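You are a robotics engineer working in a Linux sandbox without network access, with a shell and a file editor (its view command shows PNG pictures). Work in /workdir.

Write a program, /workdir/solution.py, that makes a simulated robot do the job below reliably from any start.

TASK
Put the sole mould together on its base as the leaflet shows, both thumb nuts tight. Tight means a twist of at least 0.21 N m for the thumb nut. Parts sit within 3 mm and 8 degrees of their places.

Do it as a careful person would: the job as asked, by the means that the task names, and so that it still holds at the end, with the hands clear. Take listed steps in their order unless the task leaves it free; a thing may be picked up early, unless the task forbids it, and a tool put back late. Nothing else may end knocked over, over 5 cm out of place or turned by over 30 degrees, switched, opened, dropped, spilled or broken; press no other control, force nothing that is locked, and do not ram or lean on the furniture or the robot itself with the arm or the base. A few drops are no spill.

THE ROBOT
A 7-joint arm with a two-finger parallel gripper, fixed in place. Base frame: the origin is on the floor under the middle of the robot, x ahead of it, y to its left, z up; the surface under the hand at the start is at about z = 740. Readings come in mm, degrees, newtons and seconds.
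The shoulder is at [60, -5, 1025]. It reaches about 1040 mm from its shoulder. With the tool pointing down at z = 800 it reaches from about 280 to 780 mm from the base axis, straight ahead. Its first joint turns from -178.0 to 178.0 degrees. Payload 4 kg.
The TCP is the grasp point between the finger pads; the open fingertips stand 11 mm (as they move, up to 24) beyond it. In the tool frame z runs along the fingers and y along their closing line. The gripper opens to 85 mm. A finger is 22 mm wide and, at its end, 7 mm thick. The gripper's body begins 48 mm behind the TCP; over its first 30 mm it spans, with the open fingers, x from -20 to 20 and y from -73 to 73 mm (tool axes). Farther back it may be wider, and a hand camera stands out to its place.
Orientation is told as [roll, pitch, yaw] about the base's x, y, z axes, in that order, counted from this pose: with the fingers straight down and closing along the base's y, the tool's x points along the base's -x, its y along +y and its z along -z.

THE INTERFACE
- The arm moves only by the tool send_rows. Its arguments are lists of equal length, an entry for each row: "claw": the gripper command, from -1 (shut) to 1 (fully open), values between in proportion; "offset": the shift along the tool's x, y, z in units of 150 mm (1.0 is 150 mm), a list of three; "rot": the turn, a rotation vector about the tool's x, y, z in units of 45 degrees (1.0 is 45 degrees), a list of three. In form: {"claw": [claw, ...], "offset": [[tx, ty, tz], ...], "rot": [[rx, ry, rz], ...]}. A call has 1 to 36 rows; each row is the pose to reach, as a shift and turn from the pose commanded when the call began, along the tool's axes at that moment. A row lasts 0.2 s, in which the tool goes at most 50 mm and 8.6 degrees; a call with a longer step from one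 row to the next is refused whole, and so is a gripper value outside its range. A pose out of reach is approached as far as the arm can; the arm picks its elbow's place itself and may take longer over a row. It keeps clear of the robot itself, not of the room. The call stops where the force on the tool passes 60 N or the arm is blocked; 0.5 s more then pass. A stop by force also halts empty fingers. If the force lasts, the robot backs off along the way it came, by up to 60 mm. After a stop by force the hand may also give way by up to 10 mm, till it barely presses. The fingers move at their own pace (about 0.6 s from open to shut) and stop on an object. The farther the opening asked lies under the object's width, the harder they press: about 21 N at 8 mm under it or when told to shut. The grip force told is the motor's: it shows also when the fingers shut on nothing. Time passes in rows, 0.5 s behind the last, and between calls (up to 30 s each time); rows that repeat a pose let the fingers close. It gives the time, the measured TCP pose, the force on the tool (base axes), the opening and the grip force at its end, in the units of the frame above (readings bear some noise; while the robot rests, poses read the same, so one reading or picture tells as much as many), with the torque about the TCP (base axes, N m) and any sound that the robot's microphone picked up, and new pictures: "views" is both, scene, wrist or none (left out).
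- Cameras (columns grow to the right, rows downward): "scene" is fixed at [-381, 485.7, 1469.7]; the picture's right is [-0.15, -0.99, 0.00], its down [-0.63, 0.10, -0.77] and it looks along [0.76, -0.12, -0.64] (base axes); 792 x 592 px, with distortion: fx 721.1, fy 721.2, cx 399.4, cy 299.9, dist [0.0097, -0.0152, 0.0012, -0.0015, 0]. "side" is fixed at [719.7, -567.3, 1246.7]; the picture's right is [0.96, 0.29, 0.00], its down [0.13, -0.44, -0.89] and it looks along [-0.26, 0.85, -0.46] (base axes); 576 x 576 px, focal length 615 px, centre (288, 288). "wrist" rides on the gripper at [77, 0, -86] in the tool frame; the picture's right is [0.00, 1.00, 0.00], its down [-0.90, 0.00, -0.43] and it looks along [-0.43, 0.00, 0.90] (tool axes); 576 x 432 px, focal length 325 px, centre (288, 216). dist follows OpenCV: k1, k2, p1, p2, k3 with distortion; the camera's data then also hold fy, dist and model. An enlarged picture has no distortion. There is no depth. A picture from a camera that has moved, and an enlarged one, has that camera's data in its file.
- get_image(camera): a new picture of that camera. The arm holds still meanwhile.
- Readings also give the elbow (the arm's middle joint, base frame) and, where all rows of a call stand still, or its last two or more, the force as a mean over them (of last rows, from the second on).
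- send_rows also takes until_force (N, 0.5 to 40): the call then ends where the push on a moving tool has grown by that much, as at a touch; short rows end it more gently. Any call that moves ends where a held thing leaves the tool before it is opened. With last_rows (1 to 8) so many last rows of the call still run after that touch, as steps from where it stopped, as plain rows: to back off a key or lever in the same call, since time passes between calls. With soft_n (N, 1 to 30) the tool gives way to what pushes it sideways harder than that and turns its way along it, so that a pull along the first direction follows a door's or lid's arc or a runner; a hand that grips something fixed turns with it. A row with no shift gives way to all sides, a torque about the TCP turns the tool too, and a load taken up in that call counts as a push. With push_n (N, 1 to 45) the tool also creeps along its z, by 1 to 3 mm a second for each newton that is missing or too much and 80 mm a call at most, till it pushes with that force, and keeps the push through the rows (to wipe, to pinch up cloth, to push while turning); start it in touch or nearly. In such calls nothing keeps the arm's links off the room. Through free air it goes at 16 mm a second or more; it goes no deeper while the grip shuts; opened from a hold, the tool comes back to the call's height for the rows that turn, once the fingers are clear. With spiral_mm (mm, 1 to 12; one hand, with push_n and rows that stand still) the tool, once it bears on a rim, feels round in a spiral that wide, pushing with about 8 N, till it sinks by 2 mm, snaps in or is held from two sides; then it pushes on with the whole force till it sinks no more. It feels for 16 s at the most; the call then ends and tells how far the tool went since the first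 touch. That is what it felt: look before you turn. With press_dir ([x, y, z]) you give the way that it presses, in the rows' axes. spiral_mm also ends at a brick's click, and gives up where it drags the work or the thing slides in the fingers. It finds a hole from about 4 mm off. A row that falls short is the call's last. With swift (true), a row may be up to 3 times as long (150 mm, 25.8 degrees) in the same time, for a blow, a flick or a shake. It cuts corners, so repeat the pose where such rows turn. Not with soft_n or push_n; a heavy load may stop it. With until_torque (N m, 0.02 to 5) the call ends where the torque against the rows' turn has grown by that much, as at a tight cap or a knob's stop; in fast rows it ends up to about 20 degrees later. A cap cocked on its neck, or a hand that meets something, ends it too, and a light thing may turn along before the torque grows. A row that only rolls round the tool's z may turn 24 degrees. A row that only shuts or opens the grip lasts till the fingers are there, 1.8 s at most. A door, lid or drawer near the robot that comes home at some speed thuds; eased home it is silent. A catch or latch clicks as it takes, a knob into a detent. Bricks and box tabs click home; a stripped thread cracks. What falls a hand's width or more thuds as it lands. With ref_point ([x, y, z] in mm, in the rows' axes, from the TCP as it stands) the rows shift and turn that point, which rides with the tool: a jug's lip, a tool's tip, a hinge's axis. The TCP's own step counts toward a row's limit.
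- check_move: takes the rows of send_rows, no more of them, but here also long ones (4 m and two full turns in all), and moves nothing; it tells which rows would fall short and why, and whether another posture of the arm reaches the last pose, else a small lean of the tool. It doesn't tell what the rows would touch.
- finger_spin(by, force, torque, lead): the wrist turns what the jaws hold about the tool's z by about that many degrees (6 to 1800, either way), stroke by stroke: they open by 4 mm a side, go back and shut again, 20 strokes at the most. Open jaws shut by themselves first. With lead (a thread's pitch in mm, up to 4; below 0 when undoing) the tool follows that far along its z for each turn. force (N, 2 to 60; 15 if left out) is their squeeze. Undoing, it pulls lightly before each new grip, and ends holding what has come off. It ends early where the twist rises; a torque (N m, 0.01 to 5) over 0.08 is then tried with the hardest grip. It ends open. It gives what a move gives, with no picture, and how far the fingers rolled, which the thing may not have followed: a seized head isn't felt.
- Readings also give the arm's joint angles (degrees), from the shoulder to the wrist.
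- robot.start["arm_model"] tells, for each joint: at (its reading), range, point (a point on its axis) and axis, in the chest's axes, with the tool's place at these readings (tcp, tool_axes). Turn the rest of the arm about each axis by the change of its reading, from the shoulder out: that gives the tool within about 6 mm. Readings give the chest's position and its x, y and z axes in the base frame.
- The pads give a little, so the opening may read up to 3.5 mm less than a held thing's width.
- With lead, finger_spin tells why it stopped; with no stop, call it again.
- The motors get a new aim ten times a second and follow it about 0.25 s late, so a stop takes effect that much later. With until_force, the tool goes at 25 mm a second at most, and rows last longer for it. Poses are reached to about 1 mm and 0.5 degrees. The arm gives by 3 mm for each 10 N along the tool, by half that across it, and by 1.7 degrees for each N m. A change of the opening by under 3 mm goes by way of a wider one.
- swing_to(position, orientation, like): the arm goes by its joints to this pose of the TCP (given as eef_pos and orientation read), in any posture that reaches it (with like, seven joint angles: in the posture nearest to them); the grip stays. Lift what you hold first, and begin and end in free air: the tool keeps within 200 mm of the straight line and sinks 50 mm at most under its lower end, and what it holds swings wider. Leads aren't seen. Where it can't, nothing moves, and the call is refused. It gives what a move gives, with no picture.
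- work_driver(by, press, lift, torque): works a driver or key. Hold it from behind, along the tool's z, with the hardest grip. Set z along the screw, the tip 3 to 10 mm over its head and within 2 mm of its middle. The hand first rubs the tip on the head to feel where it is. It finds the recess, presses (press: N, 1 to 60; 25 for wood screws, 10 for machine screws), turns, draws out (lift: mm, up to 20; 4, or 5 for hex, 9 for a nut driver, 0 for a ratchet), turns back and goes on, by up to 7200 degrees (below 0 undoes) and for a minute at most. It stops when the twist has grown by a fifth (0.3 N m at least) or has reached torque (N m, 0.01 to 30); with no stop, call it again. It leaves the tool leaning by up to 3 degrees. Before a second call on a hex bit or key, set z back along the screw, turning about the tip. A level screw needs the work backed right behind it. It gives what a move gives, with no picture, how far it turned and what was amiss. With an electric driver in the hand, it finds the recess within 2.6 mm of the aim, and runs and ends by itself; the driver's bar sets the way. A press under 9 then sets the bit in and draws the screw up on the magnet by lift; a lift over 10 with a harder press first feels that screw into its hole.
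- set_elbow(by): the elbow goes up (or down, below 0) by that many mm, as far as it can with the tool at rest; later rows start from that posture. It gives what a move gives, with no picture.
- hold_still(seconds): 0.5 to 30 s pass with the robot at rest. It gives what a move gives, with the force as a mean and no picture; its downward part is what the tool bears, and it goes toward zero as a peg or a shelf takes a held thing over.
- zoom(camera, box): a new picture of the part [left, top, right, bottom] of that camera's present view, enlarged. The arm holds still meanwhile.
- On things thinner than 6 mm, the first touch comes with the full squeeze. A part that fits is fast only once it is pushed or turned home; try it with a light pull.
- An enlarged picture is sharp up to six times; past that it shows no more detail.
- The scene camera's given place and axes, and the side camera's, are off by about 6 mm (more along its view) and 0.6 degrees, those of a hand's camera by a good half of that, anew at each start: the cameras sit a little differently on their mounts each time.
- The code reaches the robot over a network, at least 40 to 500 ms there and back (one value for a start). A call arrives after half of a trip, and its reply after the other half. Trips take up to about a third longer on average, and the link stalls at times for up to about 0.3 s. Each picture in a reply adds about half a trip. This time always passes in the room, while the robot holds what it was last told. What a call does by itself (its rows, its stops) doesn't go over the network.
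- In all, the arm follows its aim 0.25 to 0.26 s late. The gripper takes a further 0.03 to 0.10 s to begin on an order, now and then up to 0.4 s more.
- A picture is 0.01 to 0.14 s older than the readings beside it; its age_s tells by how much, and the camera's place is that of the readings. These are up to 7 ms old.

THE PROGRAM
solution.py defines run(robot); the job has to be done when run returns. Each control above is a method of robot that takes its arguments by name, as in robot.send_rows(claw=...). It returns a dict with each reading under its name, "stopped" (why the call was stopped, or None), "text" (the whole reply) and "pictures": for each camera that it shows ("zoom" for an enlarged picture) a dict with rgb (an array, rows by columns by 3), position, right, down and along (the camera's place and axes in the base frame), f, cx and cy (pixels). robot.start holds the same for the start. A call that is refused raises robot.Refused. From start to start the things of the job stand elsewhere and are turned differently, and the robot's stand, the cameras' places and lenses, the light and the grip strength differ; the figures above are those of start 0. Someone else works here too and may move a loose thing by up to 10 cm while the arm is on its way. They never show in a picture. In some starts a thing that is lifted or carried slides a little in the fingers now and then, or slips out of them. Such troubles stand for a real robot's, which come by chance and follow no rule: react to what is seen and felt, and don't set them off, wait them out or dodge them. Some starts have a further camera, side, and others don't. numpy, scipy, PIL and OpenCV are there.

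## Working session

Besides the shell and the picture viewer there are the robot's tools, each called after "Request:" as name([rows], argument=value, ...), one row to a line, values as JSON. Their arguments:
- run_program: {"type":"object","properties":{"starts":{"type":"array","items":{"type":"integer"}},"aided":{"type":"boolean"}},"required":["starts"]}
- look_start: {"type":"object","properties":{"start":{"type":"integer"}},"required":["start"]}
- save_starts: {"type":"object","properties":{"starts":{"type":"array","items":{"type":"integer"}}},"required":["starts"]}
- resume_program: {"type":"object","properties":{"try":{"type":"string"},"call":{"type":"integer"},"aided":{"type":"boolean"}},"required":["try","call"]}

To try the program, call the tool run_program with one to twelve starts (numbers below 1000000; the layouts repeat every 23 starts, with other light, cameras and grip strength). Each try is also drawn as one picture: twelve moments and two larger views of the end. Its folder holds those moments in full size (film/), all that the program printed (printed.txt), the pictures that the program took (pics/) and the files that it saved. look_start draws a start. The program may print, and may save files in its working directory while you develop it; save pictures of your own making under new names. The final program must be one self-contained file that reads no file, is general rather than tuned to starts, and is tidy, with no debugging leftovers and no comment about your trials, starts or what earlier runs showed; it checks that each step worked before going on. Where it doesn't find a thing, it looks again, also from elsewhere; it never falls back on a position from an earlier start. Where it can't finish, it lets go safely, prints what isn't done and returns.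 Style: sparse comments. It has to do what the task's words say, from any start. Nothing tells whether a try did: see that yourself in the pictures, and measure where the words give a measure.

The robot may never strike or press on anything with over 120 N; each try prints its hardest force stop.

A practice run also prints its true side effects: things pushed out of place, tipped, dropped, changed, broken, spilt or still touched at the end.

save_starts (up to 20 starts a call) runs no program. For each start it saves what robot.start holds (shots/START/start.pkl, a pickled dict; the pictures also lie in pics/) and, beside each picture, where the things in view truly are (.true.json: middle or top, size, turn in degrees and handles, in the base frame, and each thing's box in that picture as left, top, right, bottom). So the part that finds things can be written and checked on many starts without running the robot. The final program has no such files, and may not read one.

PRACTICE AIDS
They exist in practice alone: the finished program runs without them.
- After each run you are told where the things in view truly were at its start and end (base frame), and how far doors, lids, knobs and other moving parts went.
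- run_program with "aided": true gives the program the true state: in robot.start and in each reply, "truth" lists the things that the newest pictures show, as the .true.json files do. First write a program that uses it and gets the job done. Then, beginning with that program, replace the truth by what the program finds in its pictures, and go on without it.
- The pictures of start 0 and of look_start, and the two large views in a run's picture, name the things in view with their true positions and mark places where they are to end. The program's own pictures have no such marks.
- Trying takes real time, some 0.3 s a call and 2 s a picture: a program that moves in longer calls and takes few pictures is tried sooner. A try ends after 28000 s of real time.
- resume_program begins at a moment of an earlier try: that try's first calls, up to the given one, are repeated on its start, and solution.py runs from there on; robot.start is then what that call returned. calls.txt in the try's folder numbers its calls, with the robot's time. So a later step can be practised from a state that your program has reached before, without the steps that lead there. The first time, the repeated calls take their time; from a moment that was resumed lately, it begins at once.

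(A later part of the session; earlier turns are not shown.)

View /workdir/tmp/o.png

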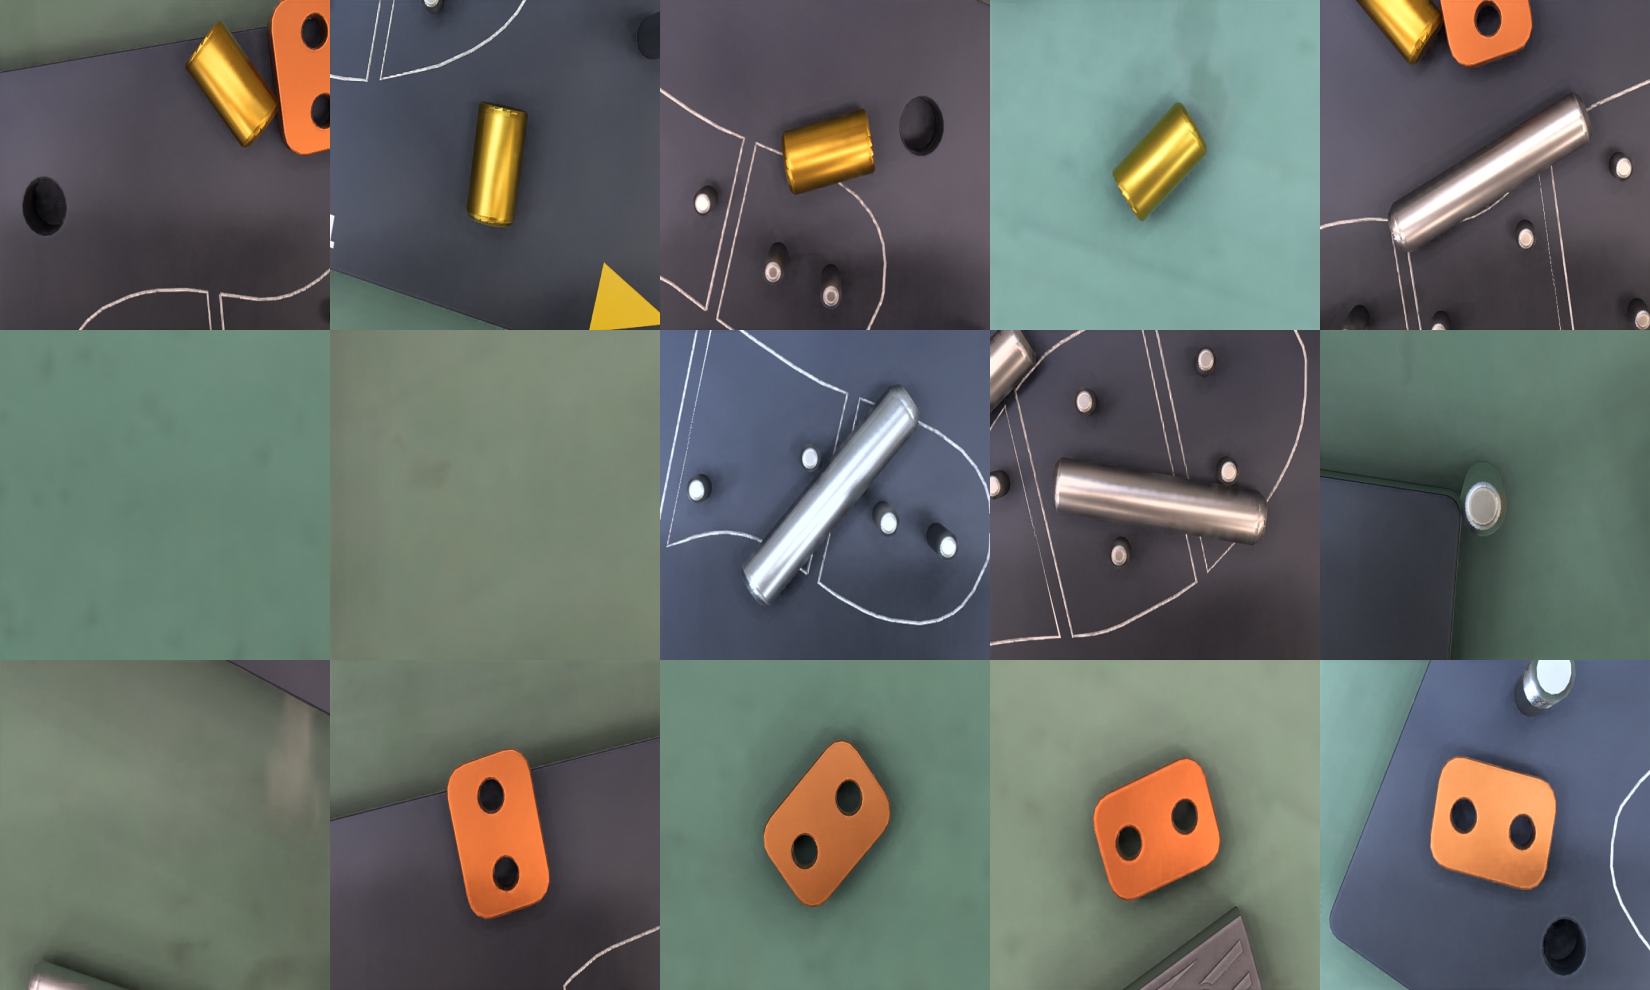

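```bash
cd /workdir/dev; wc -l *.py; cat mk.sh; cat a_base.py b_arm.py
```

```text
   79 a_base.py
  170 b_arm.py
  158 c_shapes.py
  257 d_vision.py
   62 dbg.py
   24 e1.py
   34 e2.py
   31 e3.py
   28 e4.py
   17 e5.py
   17 e6.py
   28 e7.py
   32 e8.py
  127 e_plan.py
   11 ed.py
  421 f_job.py
   14 m1.py
   12 m2.py
   30 m3.py
    3 st.py
    1 state.py
   66 x0.py
 1622 total
#!/bin/bash
cd /workdir/dev; cat a_base.py b_arm.py c_shapes.py d_vision.py e_plan.py f_job.py "$@" > ../solution.py; python3 -c "exec(open('/workdir/solution.py').read())"
"""Assembles the sole mould as its leaflet shows. Units: mm, degrees, newtons; poses are 4 x 4 matrices."""
from functools import lru_cache
from itertools import product

import cv2
import numpy as np
from scipy.optimize import least_squares
from scipy.spatial.transform import Rotation

UP = np.array([0.0, 0.0, 1.0])
DOWN = np.diag([-1.0, 1.0, -1.0, 1.0])


class Trouble(Exception):
    """A step that has failed and may be tried again."""


class Stuck(Exception):
    """A step that can't be done."""


# ---------------------------------------------------------------- geometry

def shift(x=0.0, y=0.0, z=0.0):
    T = np.eye(4)
    T[:3, 3] = x, y, z
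    return T


def turn(x=0.0, y=0.0, z=0.0):
    T = np.eye(4)
    T[:3, :3] = cv2.Rodrigues(np.radians([x, y, z]).astype(float))[0]
    return T


def screw(v):
    return shift(*v[:3]) @ turn(*v[3:6])


def unscrew(T):
    return np.r_[T[:3, 3], Rotation.from_matrix(T[:3, :3]).as_rotvec(degrees=True)]


def inv(T):
    return np.linalg.inv(T)


def apply(T, points):
    return np.asarray(points, float) @ T[:3, :3].T + T[:3, 3]


def raised(T, dz):
    return shift(z=dz) @ T


def flat(x, y, z, yaw):
    return shift(x, y, z) @ turn(z=yaw)


def heading(T):
    return np.degrees(np.arctan2(T[1, 0] - T[0, 1], T[0, 0] + T[1, 1]))


def slant(T):
    return np.degrees(np.arccos(np.clip(T[2, 2], -1, 1)))


def wrap(angle):
    return (angle + 180) % 360 - 180


def norm(v):
    return np.linalg.norm(v, axis=-1)


def apart(A, B):
    return norm(A[:2, 3] - B[:2, 3])


# ---------------------------------------------------------------- arm

SHOULDER = np.array([60.0, 0.0, 1025.0])
UPPER_ARM, FOREARM, HAND = 420.8, 314.4, 309.5


def azimuth(p):
    return np.degrees(np.arctan2(p[1] - SHOULDER[1], p[0] - SHOULDER[0]))


def radius(p):
    return norm(np.asarray(p)[..., :2] - SHOULDER[:2])


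def polar(r, angle, z):
    return np.array([SHOULDER[0] + r * np.cos(np.radians(angle)), SHOULDER[1] + r * np.sin(np.radians(angle)), z])


def tool_pose(p, roll, tilt=0.0):
    """Roll 0 has the camera on the far side; a positive tilt swings the fingers toward the camera's side."""
    return flat(*p, azimuth(p) + 180 + roll) @ DOWN @ turn(y=tilt)


def roll_of(T):
    return wrap(heading(T @ DOWN) - azimuth(T[:3, 3]) - 180)


def tip_reach(width):
    return np.sqrt(57.0 ** 2 - (width / 2 - 5.7) ** 2) - 32.7


def posture(T):
    """The wrist's distance from the shoulder and the joint angles with the elbow on top."""
    w = T[:3, 3] - HAND * T[:3, 2] - SHOULDER
    span = norm(w)
    elbow = np.arccos(np.clip((span ** 2 - UPPER_ARM ** 2 - FOREARM ** 2) / (2 * UPPER_ARM * FOREARM), -1, 1))
    base = np.arctan2(w[1], w[0])
    lift = np.arctan2(np.hypot(w[0], w[1]), w[2]) - np.arctan2(FOREARM * np.sin(elbow), UPPER_ARM + FOREARM * np.cos(elbow))
    M = (turn(z=np.degrees(base)) @ turn(y=np.degrees(lift + elbow)))[:3, :3].T @ T[:3, :3] * [-1, -1, 1]
    wrist = -np.arctan2(M[1, 2], M[0, 2]), np.arccos(np.clip(M[2, 2], -1, 1)), -np.arctan2(M[2, 1], -M[2, 0])
    return span, np.degrees([base, lift, 0, elbow, *wrist])


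def strain(T):
    """0 for an easy pose, 1 at the edge of the arm's range, more beyond it."""
    span, joints = posture(T)
    wrist = T[:3, 3] - HAND * T[:3, 2]
    body = min((40 - wrist[0]) / 40, (345 - abs(wrist[1])) / 40)
    return max(0, body, (span - 690) / 34, (300 - span) / 35, (joints[5] - 100) / 13, (abs(joints[6]) - 110) / 50,
               (abs(roll_of(T)) - 110) / 50, (abs(joints[4]) - 45) / 40, (18 - joints[5]) / 14)


def within_reach(T):
    """The pose, drawn in till the arm can take it."""
    wrist = T[:3, 3] - HAND * T[:3, 2] - SHOULDER
    return shift(*wrist[:2] * min(0, np.sqrt(728 ** 2 - wrist[2] ** 2) / norm(wrist[:2]) - 1)) @ T


def ease(poses):
    """The poses after the first, with a short last step, which ends more precisely."""
    back = unscrew(inv(poses[-1]) @ poses[-2])
    return [*poses[1:-1], poses[-1] @ screw(back * 0.5 / max(norm(back[:3]), 2)), poses[-1]]


class Arm:
    def __init__(self, robot):
        self.robot = robot
        self.opening, self.load = 85.0, 0.0
        self.bias = np.zeros(3)
        self.read(robot.start)
        self.aim = self.pose.copy()
        self.doubt = np.array([0.1, 0.005])
        last = robot.start['joint angles'][6]
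        self.roll = last + wrap(roll_of(self.pose) - last)

    def read(self, reply):
        self.reply = reply
        self.pose = np.eye(4)
        self.pose[:3, :3] = Rotation.from_euler('xyz', reply['orientation'], degrees=True).as_matrix()
        self.pose = shift(*reply['eef_pos'] + self.bias) @ self.pose @ DOWN
        self.width = reply['gripper_width']
        self.force = np.array(reply['contact_force'])
        return reply

    def follow(self, poses, opening=None, **options):
        """Runs through the poses; tells whether the tool was stopped on the way."""
        if opening is not None:
            self.opening = float(np.clip(opening, 0, 85))
        while poses:
            steps = [unscrew(inv(self.aim) @ T) for T in poses[:36]]
            count = next((i for i, s in enumerate(steps) if i and norm(s[3:]) > 165), len(steps))
            steps = np.array(steps[:count])
            self.read(self.robot.send_rows(claw=[self.opening / 42.5 - 1] * count, offset=(steps[:, :3] / 150).tolist(),
                                           rot=(steps[:, 3:] / 45).tolist(), views='none', **options))
            for T in poses[:count]:
                self.roll += wrap(roll_of(T) - self.roll)
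            goal, poses = poses[count - 1], poses[count:]
            way = goal[:3, 3] - self.aim[:3, 3]
            self.aim = goal
            if self.width < self.load - 5:
                self.load = 0.0
                self.resync()
                raise Trouble('the part slipped out of the fingers')
            if 'as far along as the tool got' in (self.reply['stopped'] or '') and norm(way) > 0:
                self.aim = shift(*way * (way @ (self.pose[:3, 3] - goal[:3, 3])) / (way @ way)) @ goal
                self.doubt[0] += 0.1
                return True
            error = unscrew(inv(goal) @ self.pose)
            if self.reply['stopped'] or 'out of reach' in self.reply['text'] or norm(error[:3]) > 12 or norm(error[3:]) > 6:
                self.resync()
                return True
            if norm(way) > 0 and not options:
                self.doubt += [0.01 + (norm(way) / 600) ** 2, 0.0003]
                self.blend(0.25 + (min(norm(way), 100) / 150) ** 2)
        return False

    def blend(self, variance):
        """Readings scatter round the commanded pose, which is not told: keep a running estimate of it."""
        error, scatter = unscrew(inv(self.aim) @ self.pose), np.array([variance, 0.05])
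        self.doubt = np.maximum(self.doubt, norm(error.reshape(2, 3)) ** 2 / 3 - 2.5 * scatter)
        gain = self.doubt / (self.doubt + scatter)
        self.aim = self.aim @ screw(np.repeat(gain, 3) * error)
        self.doubt *= 1 - gain

    def agree_with(self, tool):
        """Takes over the tool's place as the hand's camera tells it."""
        change = tool[:3, 3] - self.pose[:3, 3]
        self.bias += change
        self.pose, self.aim = shift(*change) @ self.pose, shift(*change) @ self.aim

    def resync(self):
        self.aim, self.doubt = self.pose.copy(), np.array([1.0, 0.1])
        self.roll += wrap(roll_of(self.pose) - self.roll)

    def line(self, goal, step=30.0, opening=None, **options):
        v = unscrew(inv(self.aim) @ goal)
        n = int(max(norm(v[:3]) / step, norm(v[3:]) / 7.5)) + 1
        return self.follow(ease([self.aim] + [self.aim @ screw(v * k / n) for k in range(1, n + 1)]), opening, **options)

    def grip(self, opening):
        self.load = 0.0
        self.follow([self.aim] * 2, opening)

    def route(self, goals, step):
        """Poses along straight legs that keep off the shoulder, the tool rolling the way that its last joint allows."""
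        def numbers(T, roll):
            return np.r_[T[:3, 3], roll, unscrew(turn(z=-heading(T @ DOWN)) @ T @ DOWN)[3:]]

        def pose(v, nearest):
            p = polar(max(radius(v[:3]), nearest), azimuth(v), v[2])
            return within_reach(flat(*p, azimuth(p) + v[3] + 180) @ turn(*v[4:]) @ DOWN)

        poses, a = [], numbers(self.aim, self.roll + wrap(roll_of(self.aim) - self.roll))
        for goal in goals:
            b = numbers(goal, roll_of(goal))
            for n in range(1, 200):
                leg = [pose(v, min(radius(a), radius(b), 420)) for v in np.linspace(a, b, n + 1)]
                moves = (unscrew(inv(A) @ B) for A, B in zip(leg, leg[1:]))
                if abs(b[3] - a[3]) < 30 * n and all(norm(m[:3]) < step and norm(m[3:]) < 7.5 for m in moves):
                    break
            poses, a = poses + leg[1:], b
        return ease([self.aim] + poses)

    def lift_elbow(self):
        joints = posture(self.pose)[1]
        sag = SHOULDER[2] + UPPER_ARM * np.cos(np.radians(joints[1])) - self.reply['elbow'][2]
        if sag > 25:
            self.read(self.robot.set_elbow(by=float(min(sag, 200))))
```

```bash
cd /workdir/dev; cat c_shapes.py d_vision.py
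```

```text
# ---------------------------------------------------------------- parts

def disc(r, x=0.0, y=0.0):
    a = (np.arange(48) + 0.5) * np.pi / 24
    return np.c_[x + r * np.cos(a), y + r * np.sin(a)]


def slab(length, width, r, x=0.0, y=0.0):
    return disc(r, x, y) + np.sign(disc(1)) * [length / 2 - r, width / 2 - r]


def pairs(*numbers):
    return np.reshape(numbers, (-1, 2)).astype(float)


def lifted(xy, z):
    return np.c_[xy, np.full(len(xy), float(z))]


def trace(polygon):
    """Points spread along a closed polygon, and the outward normals there."""
    sides = np.roll(polygon, -1, 0) - polygon
    ends = np.r_[0, np.cumsum(norm(sides))]
    count = int(np.clip(ends[-1], 20, 70 + ends[-1] / 5))
    at = (np.arange(count) + 0.5) * ends[-1] / count
    i = np.searchsorted(ends, at) - 1
    along = sides[i] / norm(sides[i])[:, None]
    sense = np.sign(cv2.contourArea(polygon.astype(np.float32), True))
    return polygon[i] + along * (at - ends[i])[:, None], sense * along[:, ::-1] * [1, -1]


class Prism:
    """An upright piece of a part; holes are (x, y, radius), marks are polygons printed on its top."""

    def __init__(self, outline, low, high, holes=(), marks=(), shows='top sides foot'):
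        self.outline, self.low, self.high, self.shows = outline, low, high, shows
        self.holes = [disc(r, x, y) for x, y, r in holes]
        self.rim = trace(outline)
        self.inner = [trace(p) for p in [*self.holes, *marks]]
        self.centre = outline.mean(0)
        self.round = np.ptp(norm(outline - self.centre)) < 0.01

    def edges(self, eye):
        """Points, directions and kinds (0 rim, 1 hole or mark, 2 side) of the edges turned to the eye."""
        xy, out = self.rim
        lines = [(xy, out, self.high, 0)] * ('top' in self.shows) + [(p, n, self.high, 1) for p, n in self.inner]
        if 'foot' in self.shows:
            seen = ((eye[:2] - xy) * out).sum(1) * (self.high - self.low) > 1.5 * norm(eye)
            lines.append((xy[seen], out[seen], self.low, 2))
        rows = [np.c_[lifted(p, z), lifted(n[:, ::-1] * [-1, 1], 0), np.full(len(p), kind)] for p, n, z, kind in lines]
        r, d = norm(xy[0] - self.centre), eye[:2] - self.centre
        if 'sides' in self.shows and self.round and norm(d) > 0.25 * norm(eye):
            for side in (1, -1):
                a = np.arctan2(d[1], d[0]) + side * np.arccos(min(r / norm(d), 1))
                x, y = self.centre + r * np.array([np.cos(a), np.sin(a)])
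                rows.append([(x, y, z, 0, 0, 1, 2) for z in np.arange(self.low + 1, self.high - 0.5, 1.5)])
        return np.vstack([np.zeros((0, 7)), *rows])


class Shape:
    """A kind of part, its origin on its underside. Its face is the prism that it is known by.

    Grips are (x, y, closing direction, width, height of the fingertips); turns counts its equal headings,
    0 for a round part; entry is how high over its seat it meets its guides.
    """

    def __init__(self, name, colour, prisms, grips=(), entry=0, turns=1, face=0, spot=None):
        self.name, self.colour, self.grips, self.entry, self.turns, self.spot = name, colour, grips, entry, turns, spot
        self.face = prisms[face]
        self.prisms = sorted(prisms, key=lambda p: -p.high)
        self.height = self.prisms[0].high
        self.drop = max([0] + [-grip[4] for grip in grips])
        self.reach = max(norm(p.outline).max() for p in prisms)
        grid = np.linspace(-self.reach, self.reach, 25 if self.reach > 50 else 13)
        depth = {(x, y): min([cv2.pointPolygonTest(self.face.outline.astype(np.float32), (x, y), True)] +
                             [-cv2.pointPolygonTest(h.astype(np.float32), (x, y), True) for h in self.face.holes])
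                 for x in grid for y in grid}
        self.skin = np.array([p for p, d in depth.items() if d > 1.2])
        self.around = (self.face.rim[0] + self.face.rim[1] * (3 + 0.6 * self.face.high))[::3]


def sole_piece(name, x, y, outline, holes, grips, entry=12, colour='grey', height=12):
    """A flat part that is given in the base's axes, and its place on the base."""
    prism = Prism(outline - [x, y], 0, height, [(a - x, b - y, r) for a, b, r in holes])
    shape = Shape(name, colour, [prism], [(a - x, b - y, *rest) for a, b, *rest in grips], entry)
    shape.seat = shift(x, y)
    return shape


PIN_HOLES = [(x, y) for x in (-74, 74) for y in (-36, 36)]
STUDS = [(-104, 0), (104, 0)]
DOWELS = [(-61, -2, 18.7), (-47, -2, 18.7), (-27, -7, 8.7), (-3, 6, 8.7), (22, 14, 8.7), (22, -14, 8.7),
          (51, 13, 8.7), (51, -7, 8.7)]
PLATE = 20.0

BASE = Shape('base', 'navy', [
    Prism(slab(256, 124, 3), 0, PLATE, [(x, y, 5.3) for x, y in PIN_HOLES], [pairs(104, -43, 104, -57, 124, -50)]),
    *[Prism(disc(3.9, x, y), PLATE, PLATE + 52, shows='') for x, y in STUDS],
    *[Prism(disc(2.5, x, y), PLATE, PLATE + h, shows='') for x, y, h in DOWELS]], spot=(110, -50, 'brass'))
HEEL = sole_piece('heel insert', -55, -2, pairs(
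    -70.4, 10.7, -72.1, 8.6, -73.7, 5.6, -74.8, 1.8, -75.2, -1.5, -75.1, -3.5, -73.8, -8.6, -72.3, -11.9, -69.9, -14.8,
    -66.9, -17.1, -62.8, -19, -55.6, -20.6, -49.3, -21.1, -34.7, -20.9, -34.7, 15.1, -40.9, 16.5, -48.4, 17.3,
    -51.8, 17.3, -59.2, 16.2, -62.5, 15.4, -67, 13.4),
    [(-61, -2, 3), (-47, -2, 3)], [(-49, -1.9, 90, 38.4, 2.5), (-55, -2, 0, 40.5, 2.5)], 19)
WAIST = sole_piece('waist insert', -15, -3, pairs(
    3, 20, -3.8, 15.7, -7.3, 13.9, -11.1, 12.6, -15, 11.8, -19, 11.6, -22.5, 11.9, -33.3, 14.3, -33.3, -20.9,
    -26.3, -20.9, -18.8, -21.8, -7.7, -23.7, 3, -26.1),
    [(-27, -7, 3), (-3, 6, 3), (-15, -2, 6.6)], [(-21.5, -4.3, 85, 36, 2.5), (-15.15, -3, 0, 36.3, 2.5)])
BALL = sole_piece('ball insert', 22, 0, pairs(
    39.4, 28.5, 32.8, 28.4, 18.4, 26.6, 13.9, 25.5, 10.3, 24.1, 7.1, 22.5, 4.6, 20.9, 4.6, -26.6, 10.6, -27.9,
    13.8, -28.2, 18.3, -28.2, 33, -26.6, 39.4, -25.2),
    [(22, 14, 3), (22, -14, 3)], [(24, -0.2, 97, 54.7, 2.5), (22, 0, 0, 34.8, 2.5)])
TOE = sole_piece('toe insert', 58, 2, pairs(
    65.7, 22.6, 60.6, 24.8, 55.2, 26.3, 44.1, 28, 41, 28.2, 41, -24.6, 45, -23.1, 51, -20.4, 55.1, -18.3, 58.9, -16,
    62.4, -13.5, 65.9, -10.6, 68.8, -7.6, 71.5, -3.9, 73.7, 1.1, 74.8, 4.7, 75.2, 6.5, 75.2, 9.1, 73.7, 13.9,
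    71.8, 17.4, 69.2, 20.3),
    [(51, 13, 3), (51, -7, 3)], [(58.1, 6, 0, 34.2, 2.5), (45.1, 1.3, 81, 52.2, 2.5)])
RED = sole_piece('red side frame', 0, 36, pairs(
    -90, 48, -90, 0.7, -77, 0.7, -75, 6.6, -72.6, 10.6, -68.1, 14.5, -62.1, 17.1, -56.1, 18.2, -48.1, 18.6, -38.1, 17.4,
    -23.1, 13.7, -19.1, 13.3, -15.1, 13.5, -11.2, 14.4, -8.2, 15.6, 6.8, 24.3, 12.9, 26.9, 17.9, 28.1, 34.9, 30.2,
    39.9, 30.3, 55.9, 27.9, 62.9, 25.6, 67, 23.7, 69.9, 21.7, 73.4, 17.8, 75, 14.8, 76.7, 9.8, 76.7, 5.8, 75.6, 0.7,
    90, 0.7, 90, 48),
    [(-74, 36, 5.8), (74, 36, 5.8)], [(-16, 30.65, 90, 34.7, 14.5)], 36, 'red', 24)
BLUE = sole_piece('blue side frame', 0, -36, pairs(
    90, -48, 90, -0.9, 75, -0.9, 72.9, -5.3, 70.8, -8.3, 67.2, -12.1, 64.4, -14.5, 56.4, -19.8, 44.3, -25.5,
    39.3, -27.2, 33.3, -28.5, 17.2, -30.2, 10.2, -29.6, -3.7, -26.3, -22.8, -23.2, -29.9, -22.9, -51.8, -23.1,
    -55.8, -22.6, -62.8, -21.1, -65.8, -19.8, -70.7, -16.4, -73.3, -13.5, -75.4, -9.5, -76.7, -4.5, -77, -0.9,
    -90, -0.9, -90, -48),
    [(-74, -36, 5.8), (74, -36, 5.8)], [(17, -38.5, 90, 19.2, 14)], 36, 'blue', 24)
CORE = Shape('heel core', 'orange', [Prism(slab(27.6, 19.6, 5), 0, 9, [(-7, 0, 3.1), (7, 0, 3.1)])],
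             [(0, 0, 90, 19.6, 2), (0, 0, 0, 27.6, 2)], 7, turns=2)
LID = Shape('lid', 'grey', [
    Prism(slab(236, 96, 4), 0, 8, [(x, y, 5.7) for x, y in PIN_HOLES] + [(x, y, 5.2) for x, y in STUDS]),
    Prism(slab(60, 32, 4), 8, 24, [(0, 0, 5.57)])], [(0, 0, 90, 32, 10.5), (0, 0, 0, 60, 10.5)], 28, turns=2)
PLUG = Shape('size plug', 'brass', [Prism(disc(5.6), 20, 20.8, shows='top'), Prism(disc(5.85), 0.6, 20, shows='sides foot')],
             [(0, 0, 0, 11.8, 13.5)], 12, turns=0)
PIN = Shape('guide pin', 'grey', [Prism(disc(3.6), 48, 51, shows='top'), Prism(disc(5), 2, 48, shows='sides foot')],
            [(0, 0, 0, 10, 33)], 15, turns=0)
BUSH = Shape('sprue bush', 'brass', [Prism(disc(10.8), 14.8, 25.6, [(0, 0, 5.7)]), Prism(disc(4.8), 0.3, 14, shows='sides foot')],
             [(0, 0, 0, 22, 16)], 14, turns=0)
WASHER = Shape('washer', 'grey', [Prism(disc(11), 0, 4, [(0, 0, 4.4)], shows='top foot')], [(0, 0, 0, 22, -1.5)], 20, turns=0)
NUT = Shape('thumb nut', 'black', [Prism(disc(14.05), 6, 16, [(0, 0, 4.3)]), Prism(disc(10), 0, 6, shows='')],
            [(0, 0, 0, 28, 4)], 10, turns=0)
RACK = Shape('rack', 'wood', [Prism(slab(200, 100, 4), 0, 20, [(75, -25, 6)]),
                              *[Prism(slab(10, 32, 1, x, -25), 20, 27.2, shows='') for x in (-49, 11)]])
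RACKED = {PIN: [(x, 25, 4) for x in (-75, -25, 25, 75)], WASHER: [(x, -25, 27.3) for x in (-49, 11)]}

# In the leaflet's order: the part, the part that takes it, and its seat there.
STEPS = [(WAIST, BASE, raised(WAIST.seat, PLATE)), (HEEL, BASE, raised(HEEL.seat, PLATE)),
         (TOE, BASE, raised(TOE.seat, PLATE)), (BALL, BASE, raised(BALL.seat, PLATE)),
         (CORE, BASE, shift(-54, -2, PLATE + 12)), (PLUG, WAIST, shift(0, 1, 0)),
         *[(PIN, BASE, shift(x, y, 4.7)) for x, y in PIN_HOLES],
         (BLUE, BASE, raised(BLUE.seat, PLATE)), (RED, BASE, raised(RED.seat, PLATE)),
         (LID, BASE, shift(z=PLATE + 24)), (BUSH, LID, shift(z=10)),
         *[(WASHER, BASE, shift(x, y, PLATE + 32)) for x, y in STUDS],
         *[(NUT, BASE, shift(x, y, PLATE + 36)) for x, y in STUDS]]


# ---------------------------------------------------------------- vision

CAMERA = shift(76.7, 0, -86.5) @ turn(y=-25.5) @ turn(z=90)
# log(red / green), log(blue / green), tolerance, least and most brightness against the table
COLOURS = {'table': (-0.19, -0.13, 0.11, 0.2, 3), 'grey': (0.01, 0.04, 0.16, 0.55, 9), 'navy': (-0.06, 0.17, 0.16, 0, 0.9),
           'black': (0, 0.1, 0.2, 0, 0.7), 'blue': (-0.33, 0.33, 0.22, 0, 9), 'red': (0.7, -0.06, 0.3, 0, 9),
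           'orange': (0.55, -0.55, 0.27, 0, 9), 'brass': (0.15, -0.8, 0.42, 0, 9), 'wood': (0.27, -0.3, 0.18, 0, 9)}
LEVEL = np.array([30, 30, 0.001, 0.001, 0.001, 20])


def block(*spans):
    """Corners of a block from (half x, least y, most y, z) cross-sections."""
    return np.array([(x, y, z) for half, a, b, z in spans for x in (-half, half) for y in (a, b)], float)


def finger_blocks(width):
    y, tip = width / 2, tip_reach(width)
    blocks = [block((11, y, y + 7.5, tip), (11, y, y + 13, tip - 38)),
              block((14, y + 3, y + 19, tip - 34), (20, 8 + y / 3, 52 + y / 2, -62))]
    return blocks + [b * [1, -1, 1] for b in blocks]


def sample(image, uv, border=0):
    count = uv.size // 2
    places = np.resize(np.clip(uv - 0.5, -9, 9999).astype(np.float32), (count // 256 + 1, 256, 2))
    values = cv2.remap(image, places, None, cv2.INTER_LINEAR, borderValue=border)
    return values.reshape(-1, *image.shape[2:])[:count].reshape(uv.shape[:-1] + image.shape[2:])


class View:
    """A picture of the hand's camera. The mount is the camera's true place against its told one."""

    def __init__(self, picture, width, mount, light=None):
        self.told = np.eye(4)
        self.told[:3] = np.c_[picture['right'], picture['down'], picture['along'], picture['position']]
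        self.f, self.centre, self.width = picture['f'], np.array([picture['cx'], picture['cy']]), width
        rgb = picture['rgb'].astype(np.float32) + 4
        self.size = np.array(rgb.shape[1::-1])
        self.glow = cv2.GaussianBlur((rgb / 128) ** 2.2, (0, 0), 0.8)
        soft = np.log(cv2.GaussianBlur(rgb, (0, 0), 1.2))
        self.chroma = np.dstack([soft[..., 0] - soft[..., 1], soft[..., 2] - soft[..., 1], soft[..., 1]])
        green = (self.chroma[..., :2].max(2) < -0.03) & (self.chroma[..., :2].sum(2) < -0.2)
        self.light = np.array([-0.19, -0.13, 4.9]) if light is None else light.copy()
        if green.mean() > 0.15:
            self.light = np.median(self.chroma[green], axis=0)
        self.masks = {}
        self.remount(mount)

    def remount(self, mount):
        self.pose = self.told @ mount
        self.eye = self.pose[:3, 3]
        self.tool = self.told @ inv(CAMERA)
        self.hand = np.zeros(self.size[::-1], np.uint8)
        for corners in finger_blocks(self.width):
            cv2.fillConvexPoly(self.hand, cv2.convexHull(self.project(apply(self.tool, corners)).astype(np.int32)), 1)

    def project(self, points):
        local = (points - self.eye) @ self.pose[:3, :3]
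        return self.centre + self.f * local[..., :2] / np.maximum(local[..., 2:], 10)

    def ground(self, uv, z):
        rays = np.c_[(uv - self.centre) / self.f, np.ones(len(uv))] @ self.pose[:3, :3].T
        return self.eye + rays * (z - self.eye[2]) / np.minimum(rays[:, 2:], -0.2)

    def colour(self, name):
        if name not in self.masks:
            a, b, tolerance, least, most = COLOURS[name]
            c = self.chroma - (self.light - [*COLOURS['table'][:2], 0]).astype(np.float32)
            near, bright = np.hypot(c[..., 0] - a, np.maximum(c[..., 1], -0.9) - b) < tolerance, np.exp(c[..., 2])
            self.masks[name] = near & (bright > least) & (bright < most)
        return (self.masks[name] & (self.hand == 0)).astype(np.float32)

    def cover(self, mask, prism, T):
        for z in np.linspace(prism.low, prism.high, 2 + int((prism.high - prism.low) / 2.5)):
            cv2.fillPoly(mask, [self.project(apply(T, lifted(prism.outline, z))).astype(np.int32)], 1)

    def hidden(self, bodies=(), above=0):
        """The pixels taken up by the fingers and by the pieces of these things that rise above a height."""
        mask = self.hand.copy()
        for body in bodies:
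            for prism in body.shape.prisms:
                if body.pose[2, 3] + prism.high > above:
                    self.cover(mask, prism, body.pose)
        return cv2.dilate(mask, np.ones((5, 5), np.uint8))

    def edges(self, shape, T, hidden, floor=0):
        """The shape's edges that are in sight above the floor, and the share of its rims and holes they make up."""
        mask, eye, rows, total = hidden.copy(), apply(inv(T), self.eye), [], 0
        for prism in shape.prisms:
            edges = prism.edges(eye)
            points = apply(T, edges[:, :3])
            uv = self.project(points)
            inside = (uv > 3).all(1) & (uv < self.size - 3).all(1)
            rows.append(edges[inside & (sample(mask, uv, 1) == 0) & (points[:, 2] > floor)])
            total += (edges[:, 6] < 2).sum()
            self.cover(mask, prism, T)
        rows = np.vstack(rows)
        return rows, (rows[:, 6] < 2).sum() / total

    def nearest_edges(self, points, directions, span):
        """For each point, the picture's edge across its direction: place, normal and whether there is one."""
        uv = self.project(points)
        along = self.project(points + 0.01 * directions) - uv
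        along /= norm(along)[:, None] + 1e-12
        normals = along[:, ::-1] * [-1, 1]
        steps = np.arange(-span - 1, span + 1.01, 0.5)
        line = uv[:, None] + normals[:, None] * steps[:, None]
        strips = [sample(self.glow, np.clip(line + k * along[:, None], 0.5, self.size - 0.5)) for k in (-1, 0, 1)]
        profile = sum(strips) / 3
        slope = norm(profile[:, 2:] - profile[:, :-2]) / 1.73
        askew = norm(strips[2] - strips[0])[:, 2:-2] / 3.46
        before, here, after = slope[:, :-2], slope[:, 1:-1], slope[:, 2:]
        contrast = 41 * here / profile[:, 2:-2].mean(2) ** 0.77
        peak = (here >= before) & (here > after) & (contrast > 2) & (askew < 0.6 * here)
        merit = peak * np.sqrt(np.minimum(contrast, 25)) * np.exp(-0.5 * (steps[2:-2] / span) ** 2)
        i = np.arange(len(uv)), merit.argmax(1)
        offset = steps[2:-2][i[1]] + 0.25 * (before - after)[i] / np.minimum((before + after - 2 * here)[i], -1e-9)
        found = peak[i]
        return uv + normals * np.where(found, offset, 0)[:, None], normals, found


class Fit:
    """A shape's pose drawn onto the edges in a view; slack is how far it may stray, in its own axes."""

    def __init__(self, view, shape, guess, slack=LEVEL, hidden=None, span=3.0, floor=0):
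        hidden = view.hidden() if hidden is None else hidden
        stiffness = np.diag(1 / np.square(np.array(slack, float) * [1, 1, 1, 1, 1, 1 if shape.turns else 1e-4]))
        self.shape, self.view, self.pose, self.quality, self.support = shape, view, guess, 0.0, 0.0
        scale = view.f / norm(guess[:3, 3] - view.eye)
        for pixels in np.geomspace(max(span * scale, 2.5), 2, 4):
            edges, self.seen = view.edges(shape, self.pose, hidden, floor)
            if len(edges) < 10:
                return
            self.points = edges[:, :3]
            self.marks, self.normals, self.found = view.nearest_edges(
                apply(self.pose, self.points), edges[:, 3:6] @ self.pose[:3, :3].T, pixels)
            for _ in range(4):
                miss = self.miss(self.pose)
                slopes = np.array([self.miss(self.pose @ screw(step)) - miss for step in 0.01 * np.eye(6)]) / 0.01
                weighted = slopes * self.found / (1 + (4 * miss / pixels) ** 2)
                strayed = unscrew(inv(guess) @ self.pose)
                self.pose = self.pose @ screw(-np.linalg.solve(weighted @ slopes.T + stiffness,
                                                               weighted @ miss + stiffness @ strayed))
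        good = self.found & (abs(self.miss(self.pose)) < 0.65 + 0.25 * scale)
        shares = [good[edges[:, 6] == kind].mean() for kind in (0, 1) if (edges[:, 6] == kind).sum() > 8]
        self.support = good.mean()
        self.quality = float(np.mean(shares) + min(shares)) / 2 if shares else 0.0

    def miss(self, T):
        return ((self.view.project(apply(T, self.points)) - self.marks) * self.normals).sum(1)

    def tint(self, colour, xy, z):
        uv = self.view.project(apply(self.pose, lifted(xy, z)))
        seen = sample(self.view.hand, uv, 1) == 0
        return sample(self.view.colour(colour), uv)[seen].mean() if seen.any() else 0.5

    def looks_right(self):
        shape = self.shape
        spot = not shape.spot or self.tint(shape.spot[2], disc(1.5, *shape.spot[:2]), shape.face.high) > 0.6
        return spot and self.tint(shape.colour, shape.skin, shape.face.high) > 0.5


def plan_view(view, low, high, cell, z):
    """A grid on the height z, and where its points are in the picture."""
    grid = np.dstack(np.meshgrid(*(np.arange(a, b + cell, cell) for a, b in zip(low, high)), [z]))
    return grid[..., :2], view.project(grid)


def likely_places(view, shape, z, cell, near, within):
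    """Groups of places that have the shape's colour and, in a wide search, the table or the rack round them."""
    top = z + shape.face.high
    corners = view.ground(view.size * pairs(0, 0, 1, 0, 0, 1, 1, 1), top)[:, :2]
    low, high = np.maximum(corners.min(0), view.eye[:2] - 450), np.minimum(corners.max(0), view.eye[:2] + 450)
    xy, uv = plan_view(view, low, high, 2 * cell, top)
    window = (2 * int(min(shape.reach * 0.3, 15) / cell) + 1,) * 2
    likely = cv2.blur(sample(view.colour(shape.colour), uv), window) > (0.6 if len(shape.skin) > 150 else 0.3)
    if near is not None:
        likely &= norm(xy - near[:2]) < within
    if within > 30 and likely.any():
        ring = view.project(lifted(disc(shape.reach + 12)[::3], 0) + lifted(xy[likely], top)[:, None])
        clear = view.colour('table') + view.colour('wood') + view.hand * np.float32(0.4)
        likely[likely] = sample(clear, ring, 0.4).mean(1) > 0.45
    count, groups = cv2.connectedComponents(cv2.dilate(likely.astype(np.uint8), np.ones((3, 3))))
    return [xy[groups == k] for k in range(1, count)]


def matches(view, shape, z, cell, places):
    """The level poses at these places that agree best with the picture's edges and colours."""
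    top, margin = z + shape.face.high, cell * (int(shape.reach / cell) + 4)
    low = places.min(0) - margin
    xy, uv = plan_view(view, low, places.max(0) + margin, cell, top)
    stride = np.array([1, xy.shape[1]])
    at = np.round((places - low) / cell).astype(int) @ stride
    seen = 1 - sample(view.hidden().astype(np.float32), uv, 1)
    skin = np.maximum(sample(view.colour(shape.colour), uv), 0.5 * (1 - seen)).ravel()
    blur = max(0.3, 0.4 * cell * view.f / (view.eye[2] - top))
    tone = 170 * sample(cv2.GaussianBlur(view.glow, (0, 0), blur), uv) ** 0.25
    gx, gy = (cv2.Sobel(tone, cv2.CV_32F, k, 1 - k) / 8 for k in (1, 0))
    xx, xy, yy = (gx * gx).sum(2), (gx * gy).sum(2), (gy * gy).sum(2)
    angle, strength, square = np.arctan2(2 * xy, xx - yy) / 2, np.sqrt(xx + yy), np.ones((3, 3))
    strength = (strength > 0.75 * cv2.dilate(strength, square)) * np.clip((strength - 2) / 6, 0, 1) * cv2.erode(seen, square)
    answers = [cv2.dilate(strength * cv2.pow(np.cos(angle - k * np.pi / 12), 12), square) for k in range(12)]
    answers = np.array([np.maximum(cv2.GaussianBlur(a, (3, 3), 0), 0.4 * (1 - seen)).ravel() for a in answers])

    def cells(xy, yaw):
        return np.round(xy @ turn(z=yaw)[:2, :2].T / cell).astype(int) @ stride

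    def response(lines, yaw, spots):
        xy, normals = (np.vstack(part) for part in zip(*lines))
        xy, normals = xy[::1 + len(xy) // 40], normals[::1 + len(xy) // 40]
        bins = np.round(np.arctan2(normals[:, 1], normals[:, 0]) * 12 / np.pi + yaw / 15).astype(int) % 12
        return answers[bins, spots[:, None] + cells(xy, yaw)].mean(1)

    scored = []
    for yaw in np.arange(0, 360 / shape.turns, min(12, 130 * cell / shape.reach)) if shape.turns else [0.0]:
        tint = skin[at[:, None] + cells(shape.skin[::1 + len(shape.skin) // 20], yaw)].mean(1)
        keep = np.flatnonzero(tint > 0.6)
        if not len(keep):
            continue
        score = response([shape.face.rim], yaw, at[keep])
        if shape.face.inner:
            score = 0.6 * score + 0.4 * response(shape.face.inner, yaw, at[keep])
        score *= 0.6 + 0.4 * tint[keep]
        scored += [(score[i], *places[keep[i]], yaw) for i in np.argsort(-score)[:20] if score[i] > 0.4]
    best = []
    for score, x, y, yaw in sorted(scored, reverse=True):
        if len(best) < 4 and all(np.hypot(x - a, y - b) > 5 * cell or abs(wrap((yaw - c) * shape.turns)) > 30
                                 for _, a, b, c in best):
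            best.append((score, x, y, yaw))
    return [flat(x, y, z, yaw) for score, x, y, yaw in best if score > 0.75 * best[0][0]]


def find(view, shape, z, slack=LEVEL, near=None, within=np.inf, hidden=None, floor=0):
    """The fits of the shape standing on the height z, the surest first."""
    cell, hidden = 2.0 if shape.reach > 50 else 1.0, view.hidden() if hidden is None else hidden
    guesses = [T for places in likely_places(view, shape, z, cell, near, within) for T in matches(view, shape, z, cell, places)]
    fits = [Fit(view, shape, T, slack, hidden, floor=floor) for T in guesses]
    return sorted((f for f in fits if f.quality > 0.55 and f.seen > 0.5 and f.looks_right()), key=lambda f: -f.quality)


def calibrate(fits):
    """The camera's mount and the base's pose that agree best with fits of the base from several sides."""
    first = fits[0].pose

    def base(v):
        return flat(*first[:3, 3] + v[6:9], heading(first) + v[9])

    def misses(v):
        for fit in fits:
            fit.view.pose = fit.view.told @ screw(v)
            fit.view.eye = fit.view.pose[:3, 3]
        return np.concatenate([*[fit.miss(base(v))[fit.found] for fit in fits], v[:6] / [15, 15, 15, 2, 2, 2]])

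    v = least_squares(misses, least_squares(misses, np.zeros(10), loss='soft_l1').x, loss='cauchy', f_scale=0.5).x
    return screw(v), base(v), np.median(abs(misses(v)))
```

```bash
cd /workdir/dev; cat e_plan.py
```

```text
# ---------------------------------------------------------------- planning

TILTS = (0, 8, -8, 16, 24, -16, 32, 40, 48, 56)
LEANS = (0, 7, -7, 14, -14, 20, -20)
HAND_BLOCKS = [block((38, -45, 45, -62), (46, -46, 46, -200)), block((16, -18, 18, -70), (16, -18, 18, -100)) + [78, 0, 0],
               block((12, -18, 18, -95), (12, -18, 18, -125)) - [50, 0, 0], block((20, -48, 48, -145), (20, -48, 48, -170)) + [60, 0, 0]]
BARRED = 100
GROUND_LOW, GROUND_CELL = np.array([-1000.0, -1100.0]), 5.0


class Thing:
    """A part in the room; once mounted, its place is kept against its host."""

    def __init__(self, shape, place, host=None):
        self.shape, self.place, self.host = shape, place, host

    @property
    def pose(self):
        return self.host.pose @ self.place if self.host else self.place


@lru_cache(None)
def hand_points(opening):
    weights = [np.kron([1 - c, c], np.kron([1 - a, a], [1 - b, b]))
               for a in np.linspace(0, 1, 6) for b in (0, 0.5, 1) for c in (0, 0.1, 0.3, 0.6, 1)]
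    return np.vstack([np.array(weights) @ corners for corners in finger_blocks(opening) + HAND_BLOCKS])


def footprint(prism, T):
    top = apply(T, lifted(prism.outline, prism.high))
    if slant(T) < 10:
        return top[:, :2], top[:, 2].max()
    both = np.vstack([top, apply(T, lifted(prism.outline, prism.low))])
    return cv2.convexHull(both[:, :2].astype(np.float32))[:, 0], both[:, 2].max()


class Relief:
    """The heights of the things round a place. What isn't seen to be table may be a wall."""

    def __init__(self, things, centre, table, off_table):
        self.low, self.table, self.off_table = centre[:2] - 220, table, off_table
        self.heights = np.full((440, 440), table, np.float32)
        prints = [footprint(p, t.pose) for t in things if norm(t.pose[:2, 3] - centre[:2]) < 400 for p in t.shape.prisms]
        for outline, top in sorted(prints, key=lambda p: p[1]):
            cv2.fillPoly(self.heights, [np.round((outline - self.low) * 8).astype(np.int32)], float(top), shift=3)
        self.near, self.wide = (cv2.dilate(self.heights, cv2.getStructuringElement(cv2.MORPH_ELLIPSE, (n, n))) for n in (3, 9))

    def room(self, reach):
        """Whether bare table lies this far round the centre."""
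        ring = (self.low + 220 + disc(reach + 20) - GROUND_LOW) / GROUND_CELL + 0.5
        column, row = np.indices(self.heights.shape) - 220
        return sample(self.off_table, ring).max() == 0 and self.heights[np.hypot(column, row) < reach].max() < self.table + 1

    def cost(self, T, opening):
        """What it takes to put the tool there: BARRED or more if it can't be done."""
        effort = max(strain(T), strain(raised(T, 70)))
        if effort > 1.15:
            return BARRED * effort
        points = apply(T, hand_points(round(opening)))
        column, row = np.clip(np.round(points[:, :2] - self.low).astype(int), 0, 439).T
        near, wide = ((heights[row, column] - points[:, 2]).max() for heights in (self.near, self.wide))
        outside = sample(self.off_table, (points[:, :2] - GROUND_LOW) / GROUND_CELL + 0.5)
        wall = np.max((outside > 5) * (self.table + 20 + 1.4 * outside - points[:, 2]))
        return BARRED * (near > 0.3) + 0.6 * (wide > 0.3) + min(wall / 20, 2) + 0.3 * effort + 10 * max(effort - 0.9, 0)


def headings(shape):
    return [turn(z=a) for a in range(0, 360, 360 // shape.turns if shape.turns else 15)]


def holds(shape, leans=(0,)):
    """The tool's poses on a part, with the width that it grips and how awkward each one is."""
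    for tilt, lean, (rank, (x, y, direction, width, tip)) in product(TILTS, leans, enumerate(shape.grips)):
        height = (2 + abs(np.sin(np.radians(lean))) * (width / 2 + 6) if lean else tip) + 11 * abs(np.sin(np.radians(tilt)))
        for flip in (90, -90) if shape.turns == 1 else (90,):
            fingers = flat(x, y, height, direction + flip) @ DOWN @ shift(0.18 * tilt) @ turn(x=lean) @ turn(y=tilt)
            yield fingers @ shift(z=-tip_reach(width)), width, 0.5 * rank + max(tilt / 16, -tilt / 7) + abs(lean) / 3


class Plan:
    """How to take a part from its pose to a seat or, with none given, just to lift it."""

    def __init__(self, shape, pose, source, seat=None, target=None):
        self.cost = np.inf
        for grip, width, awkward in holds(shape, LEANS if seat is None and shape in (RED, BLUE) else (0,)):
            if awkward >= self.cost:
                continue
            cost, i, gap = min((source.cost(pose @ spin @ grip, width + gap) + 3 / gap, i, gap)
                               for i, spin in enumerate(headings(shape)) for gap in (16, 8))
            cost += awkward + (0 if seat is None else drop_off(shape, seat, inv(grip), width, target)[0])
            if cost < self.cost:
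                self.cost, self.spin, self.grip, self.width, self.opening = cost, headings(shape)[i], grip, width, width + gap

    def pick(self, pose):
        return pose @ self.spin @ self.grip


def drop_off(shape, seat, hold, width, relief):
    """The cost of putting a held part on the seat, the heading that is best for it and the room to open."""
    cost, i, gap = min((relief.cost(raised(seat @ spin @ inv(hold), shape.drop), width + gap - 6) + 2 / gap, i, gap)
                       for i, spin in enumerate(headings(shape)) for gap in (10, 4))
    return cost, seat @ headings(shape)[i], gap


def stroke(nut, relief):
    """The tool's first and last hold on a nut for one clockwise stroke, as a pose and an angle."""
    options = []
    for grip, width, awkward in holds(NUT):
        costs = [relief.cost(nut @ spin @ grip, width + 12) for spin in headings(NUT)]
        for first in range(24):
            for count in range(3, 13):
                worst = max(costs[first - k] for k in range(count + 1))
                options.append((worst + awkward + 12 / count, 15 * count, headings(NUT)[first] @ grip))
    return min(options, key=lambda option: option[0])


def vantage(target, distance, roll, tilt):
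    """A pose of the tool from which its camera sees the target over the fingers."""
    camera = tool_pose(target, roll, tilt) @ CAMERA
    camera[:3, 3] = target
    T = camera @ shift(0, 0.1 * distance, -distance) @ inv(CAMERA)
    for _ in range(30):
        if strain(T) > 0.85:
            T = shift(*polar(radius(T[:3, 3]) * 0.96 + 20, azimuth(T[:3, 3]), T[2, 3]) - T[:3, 3]) @ T
    return T
```

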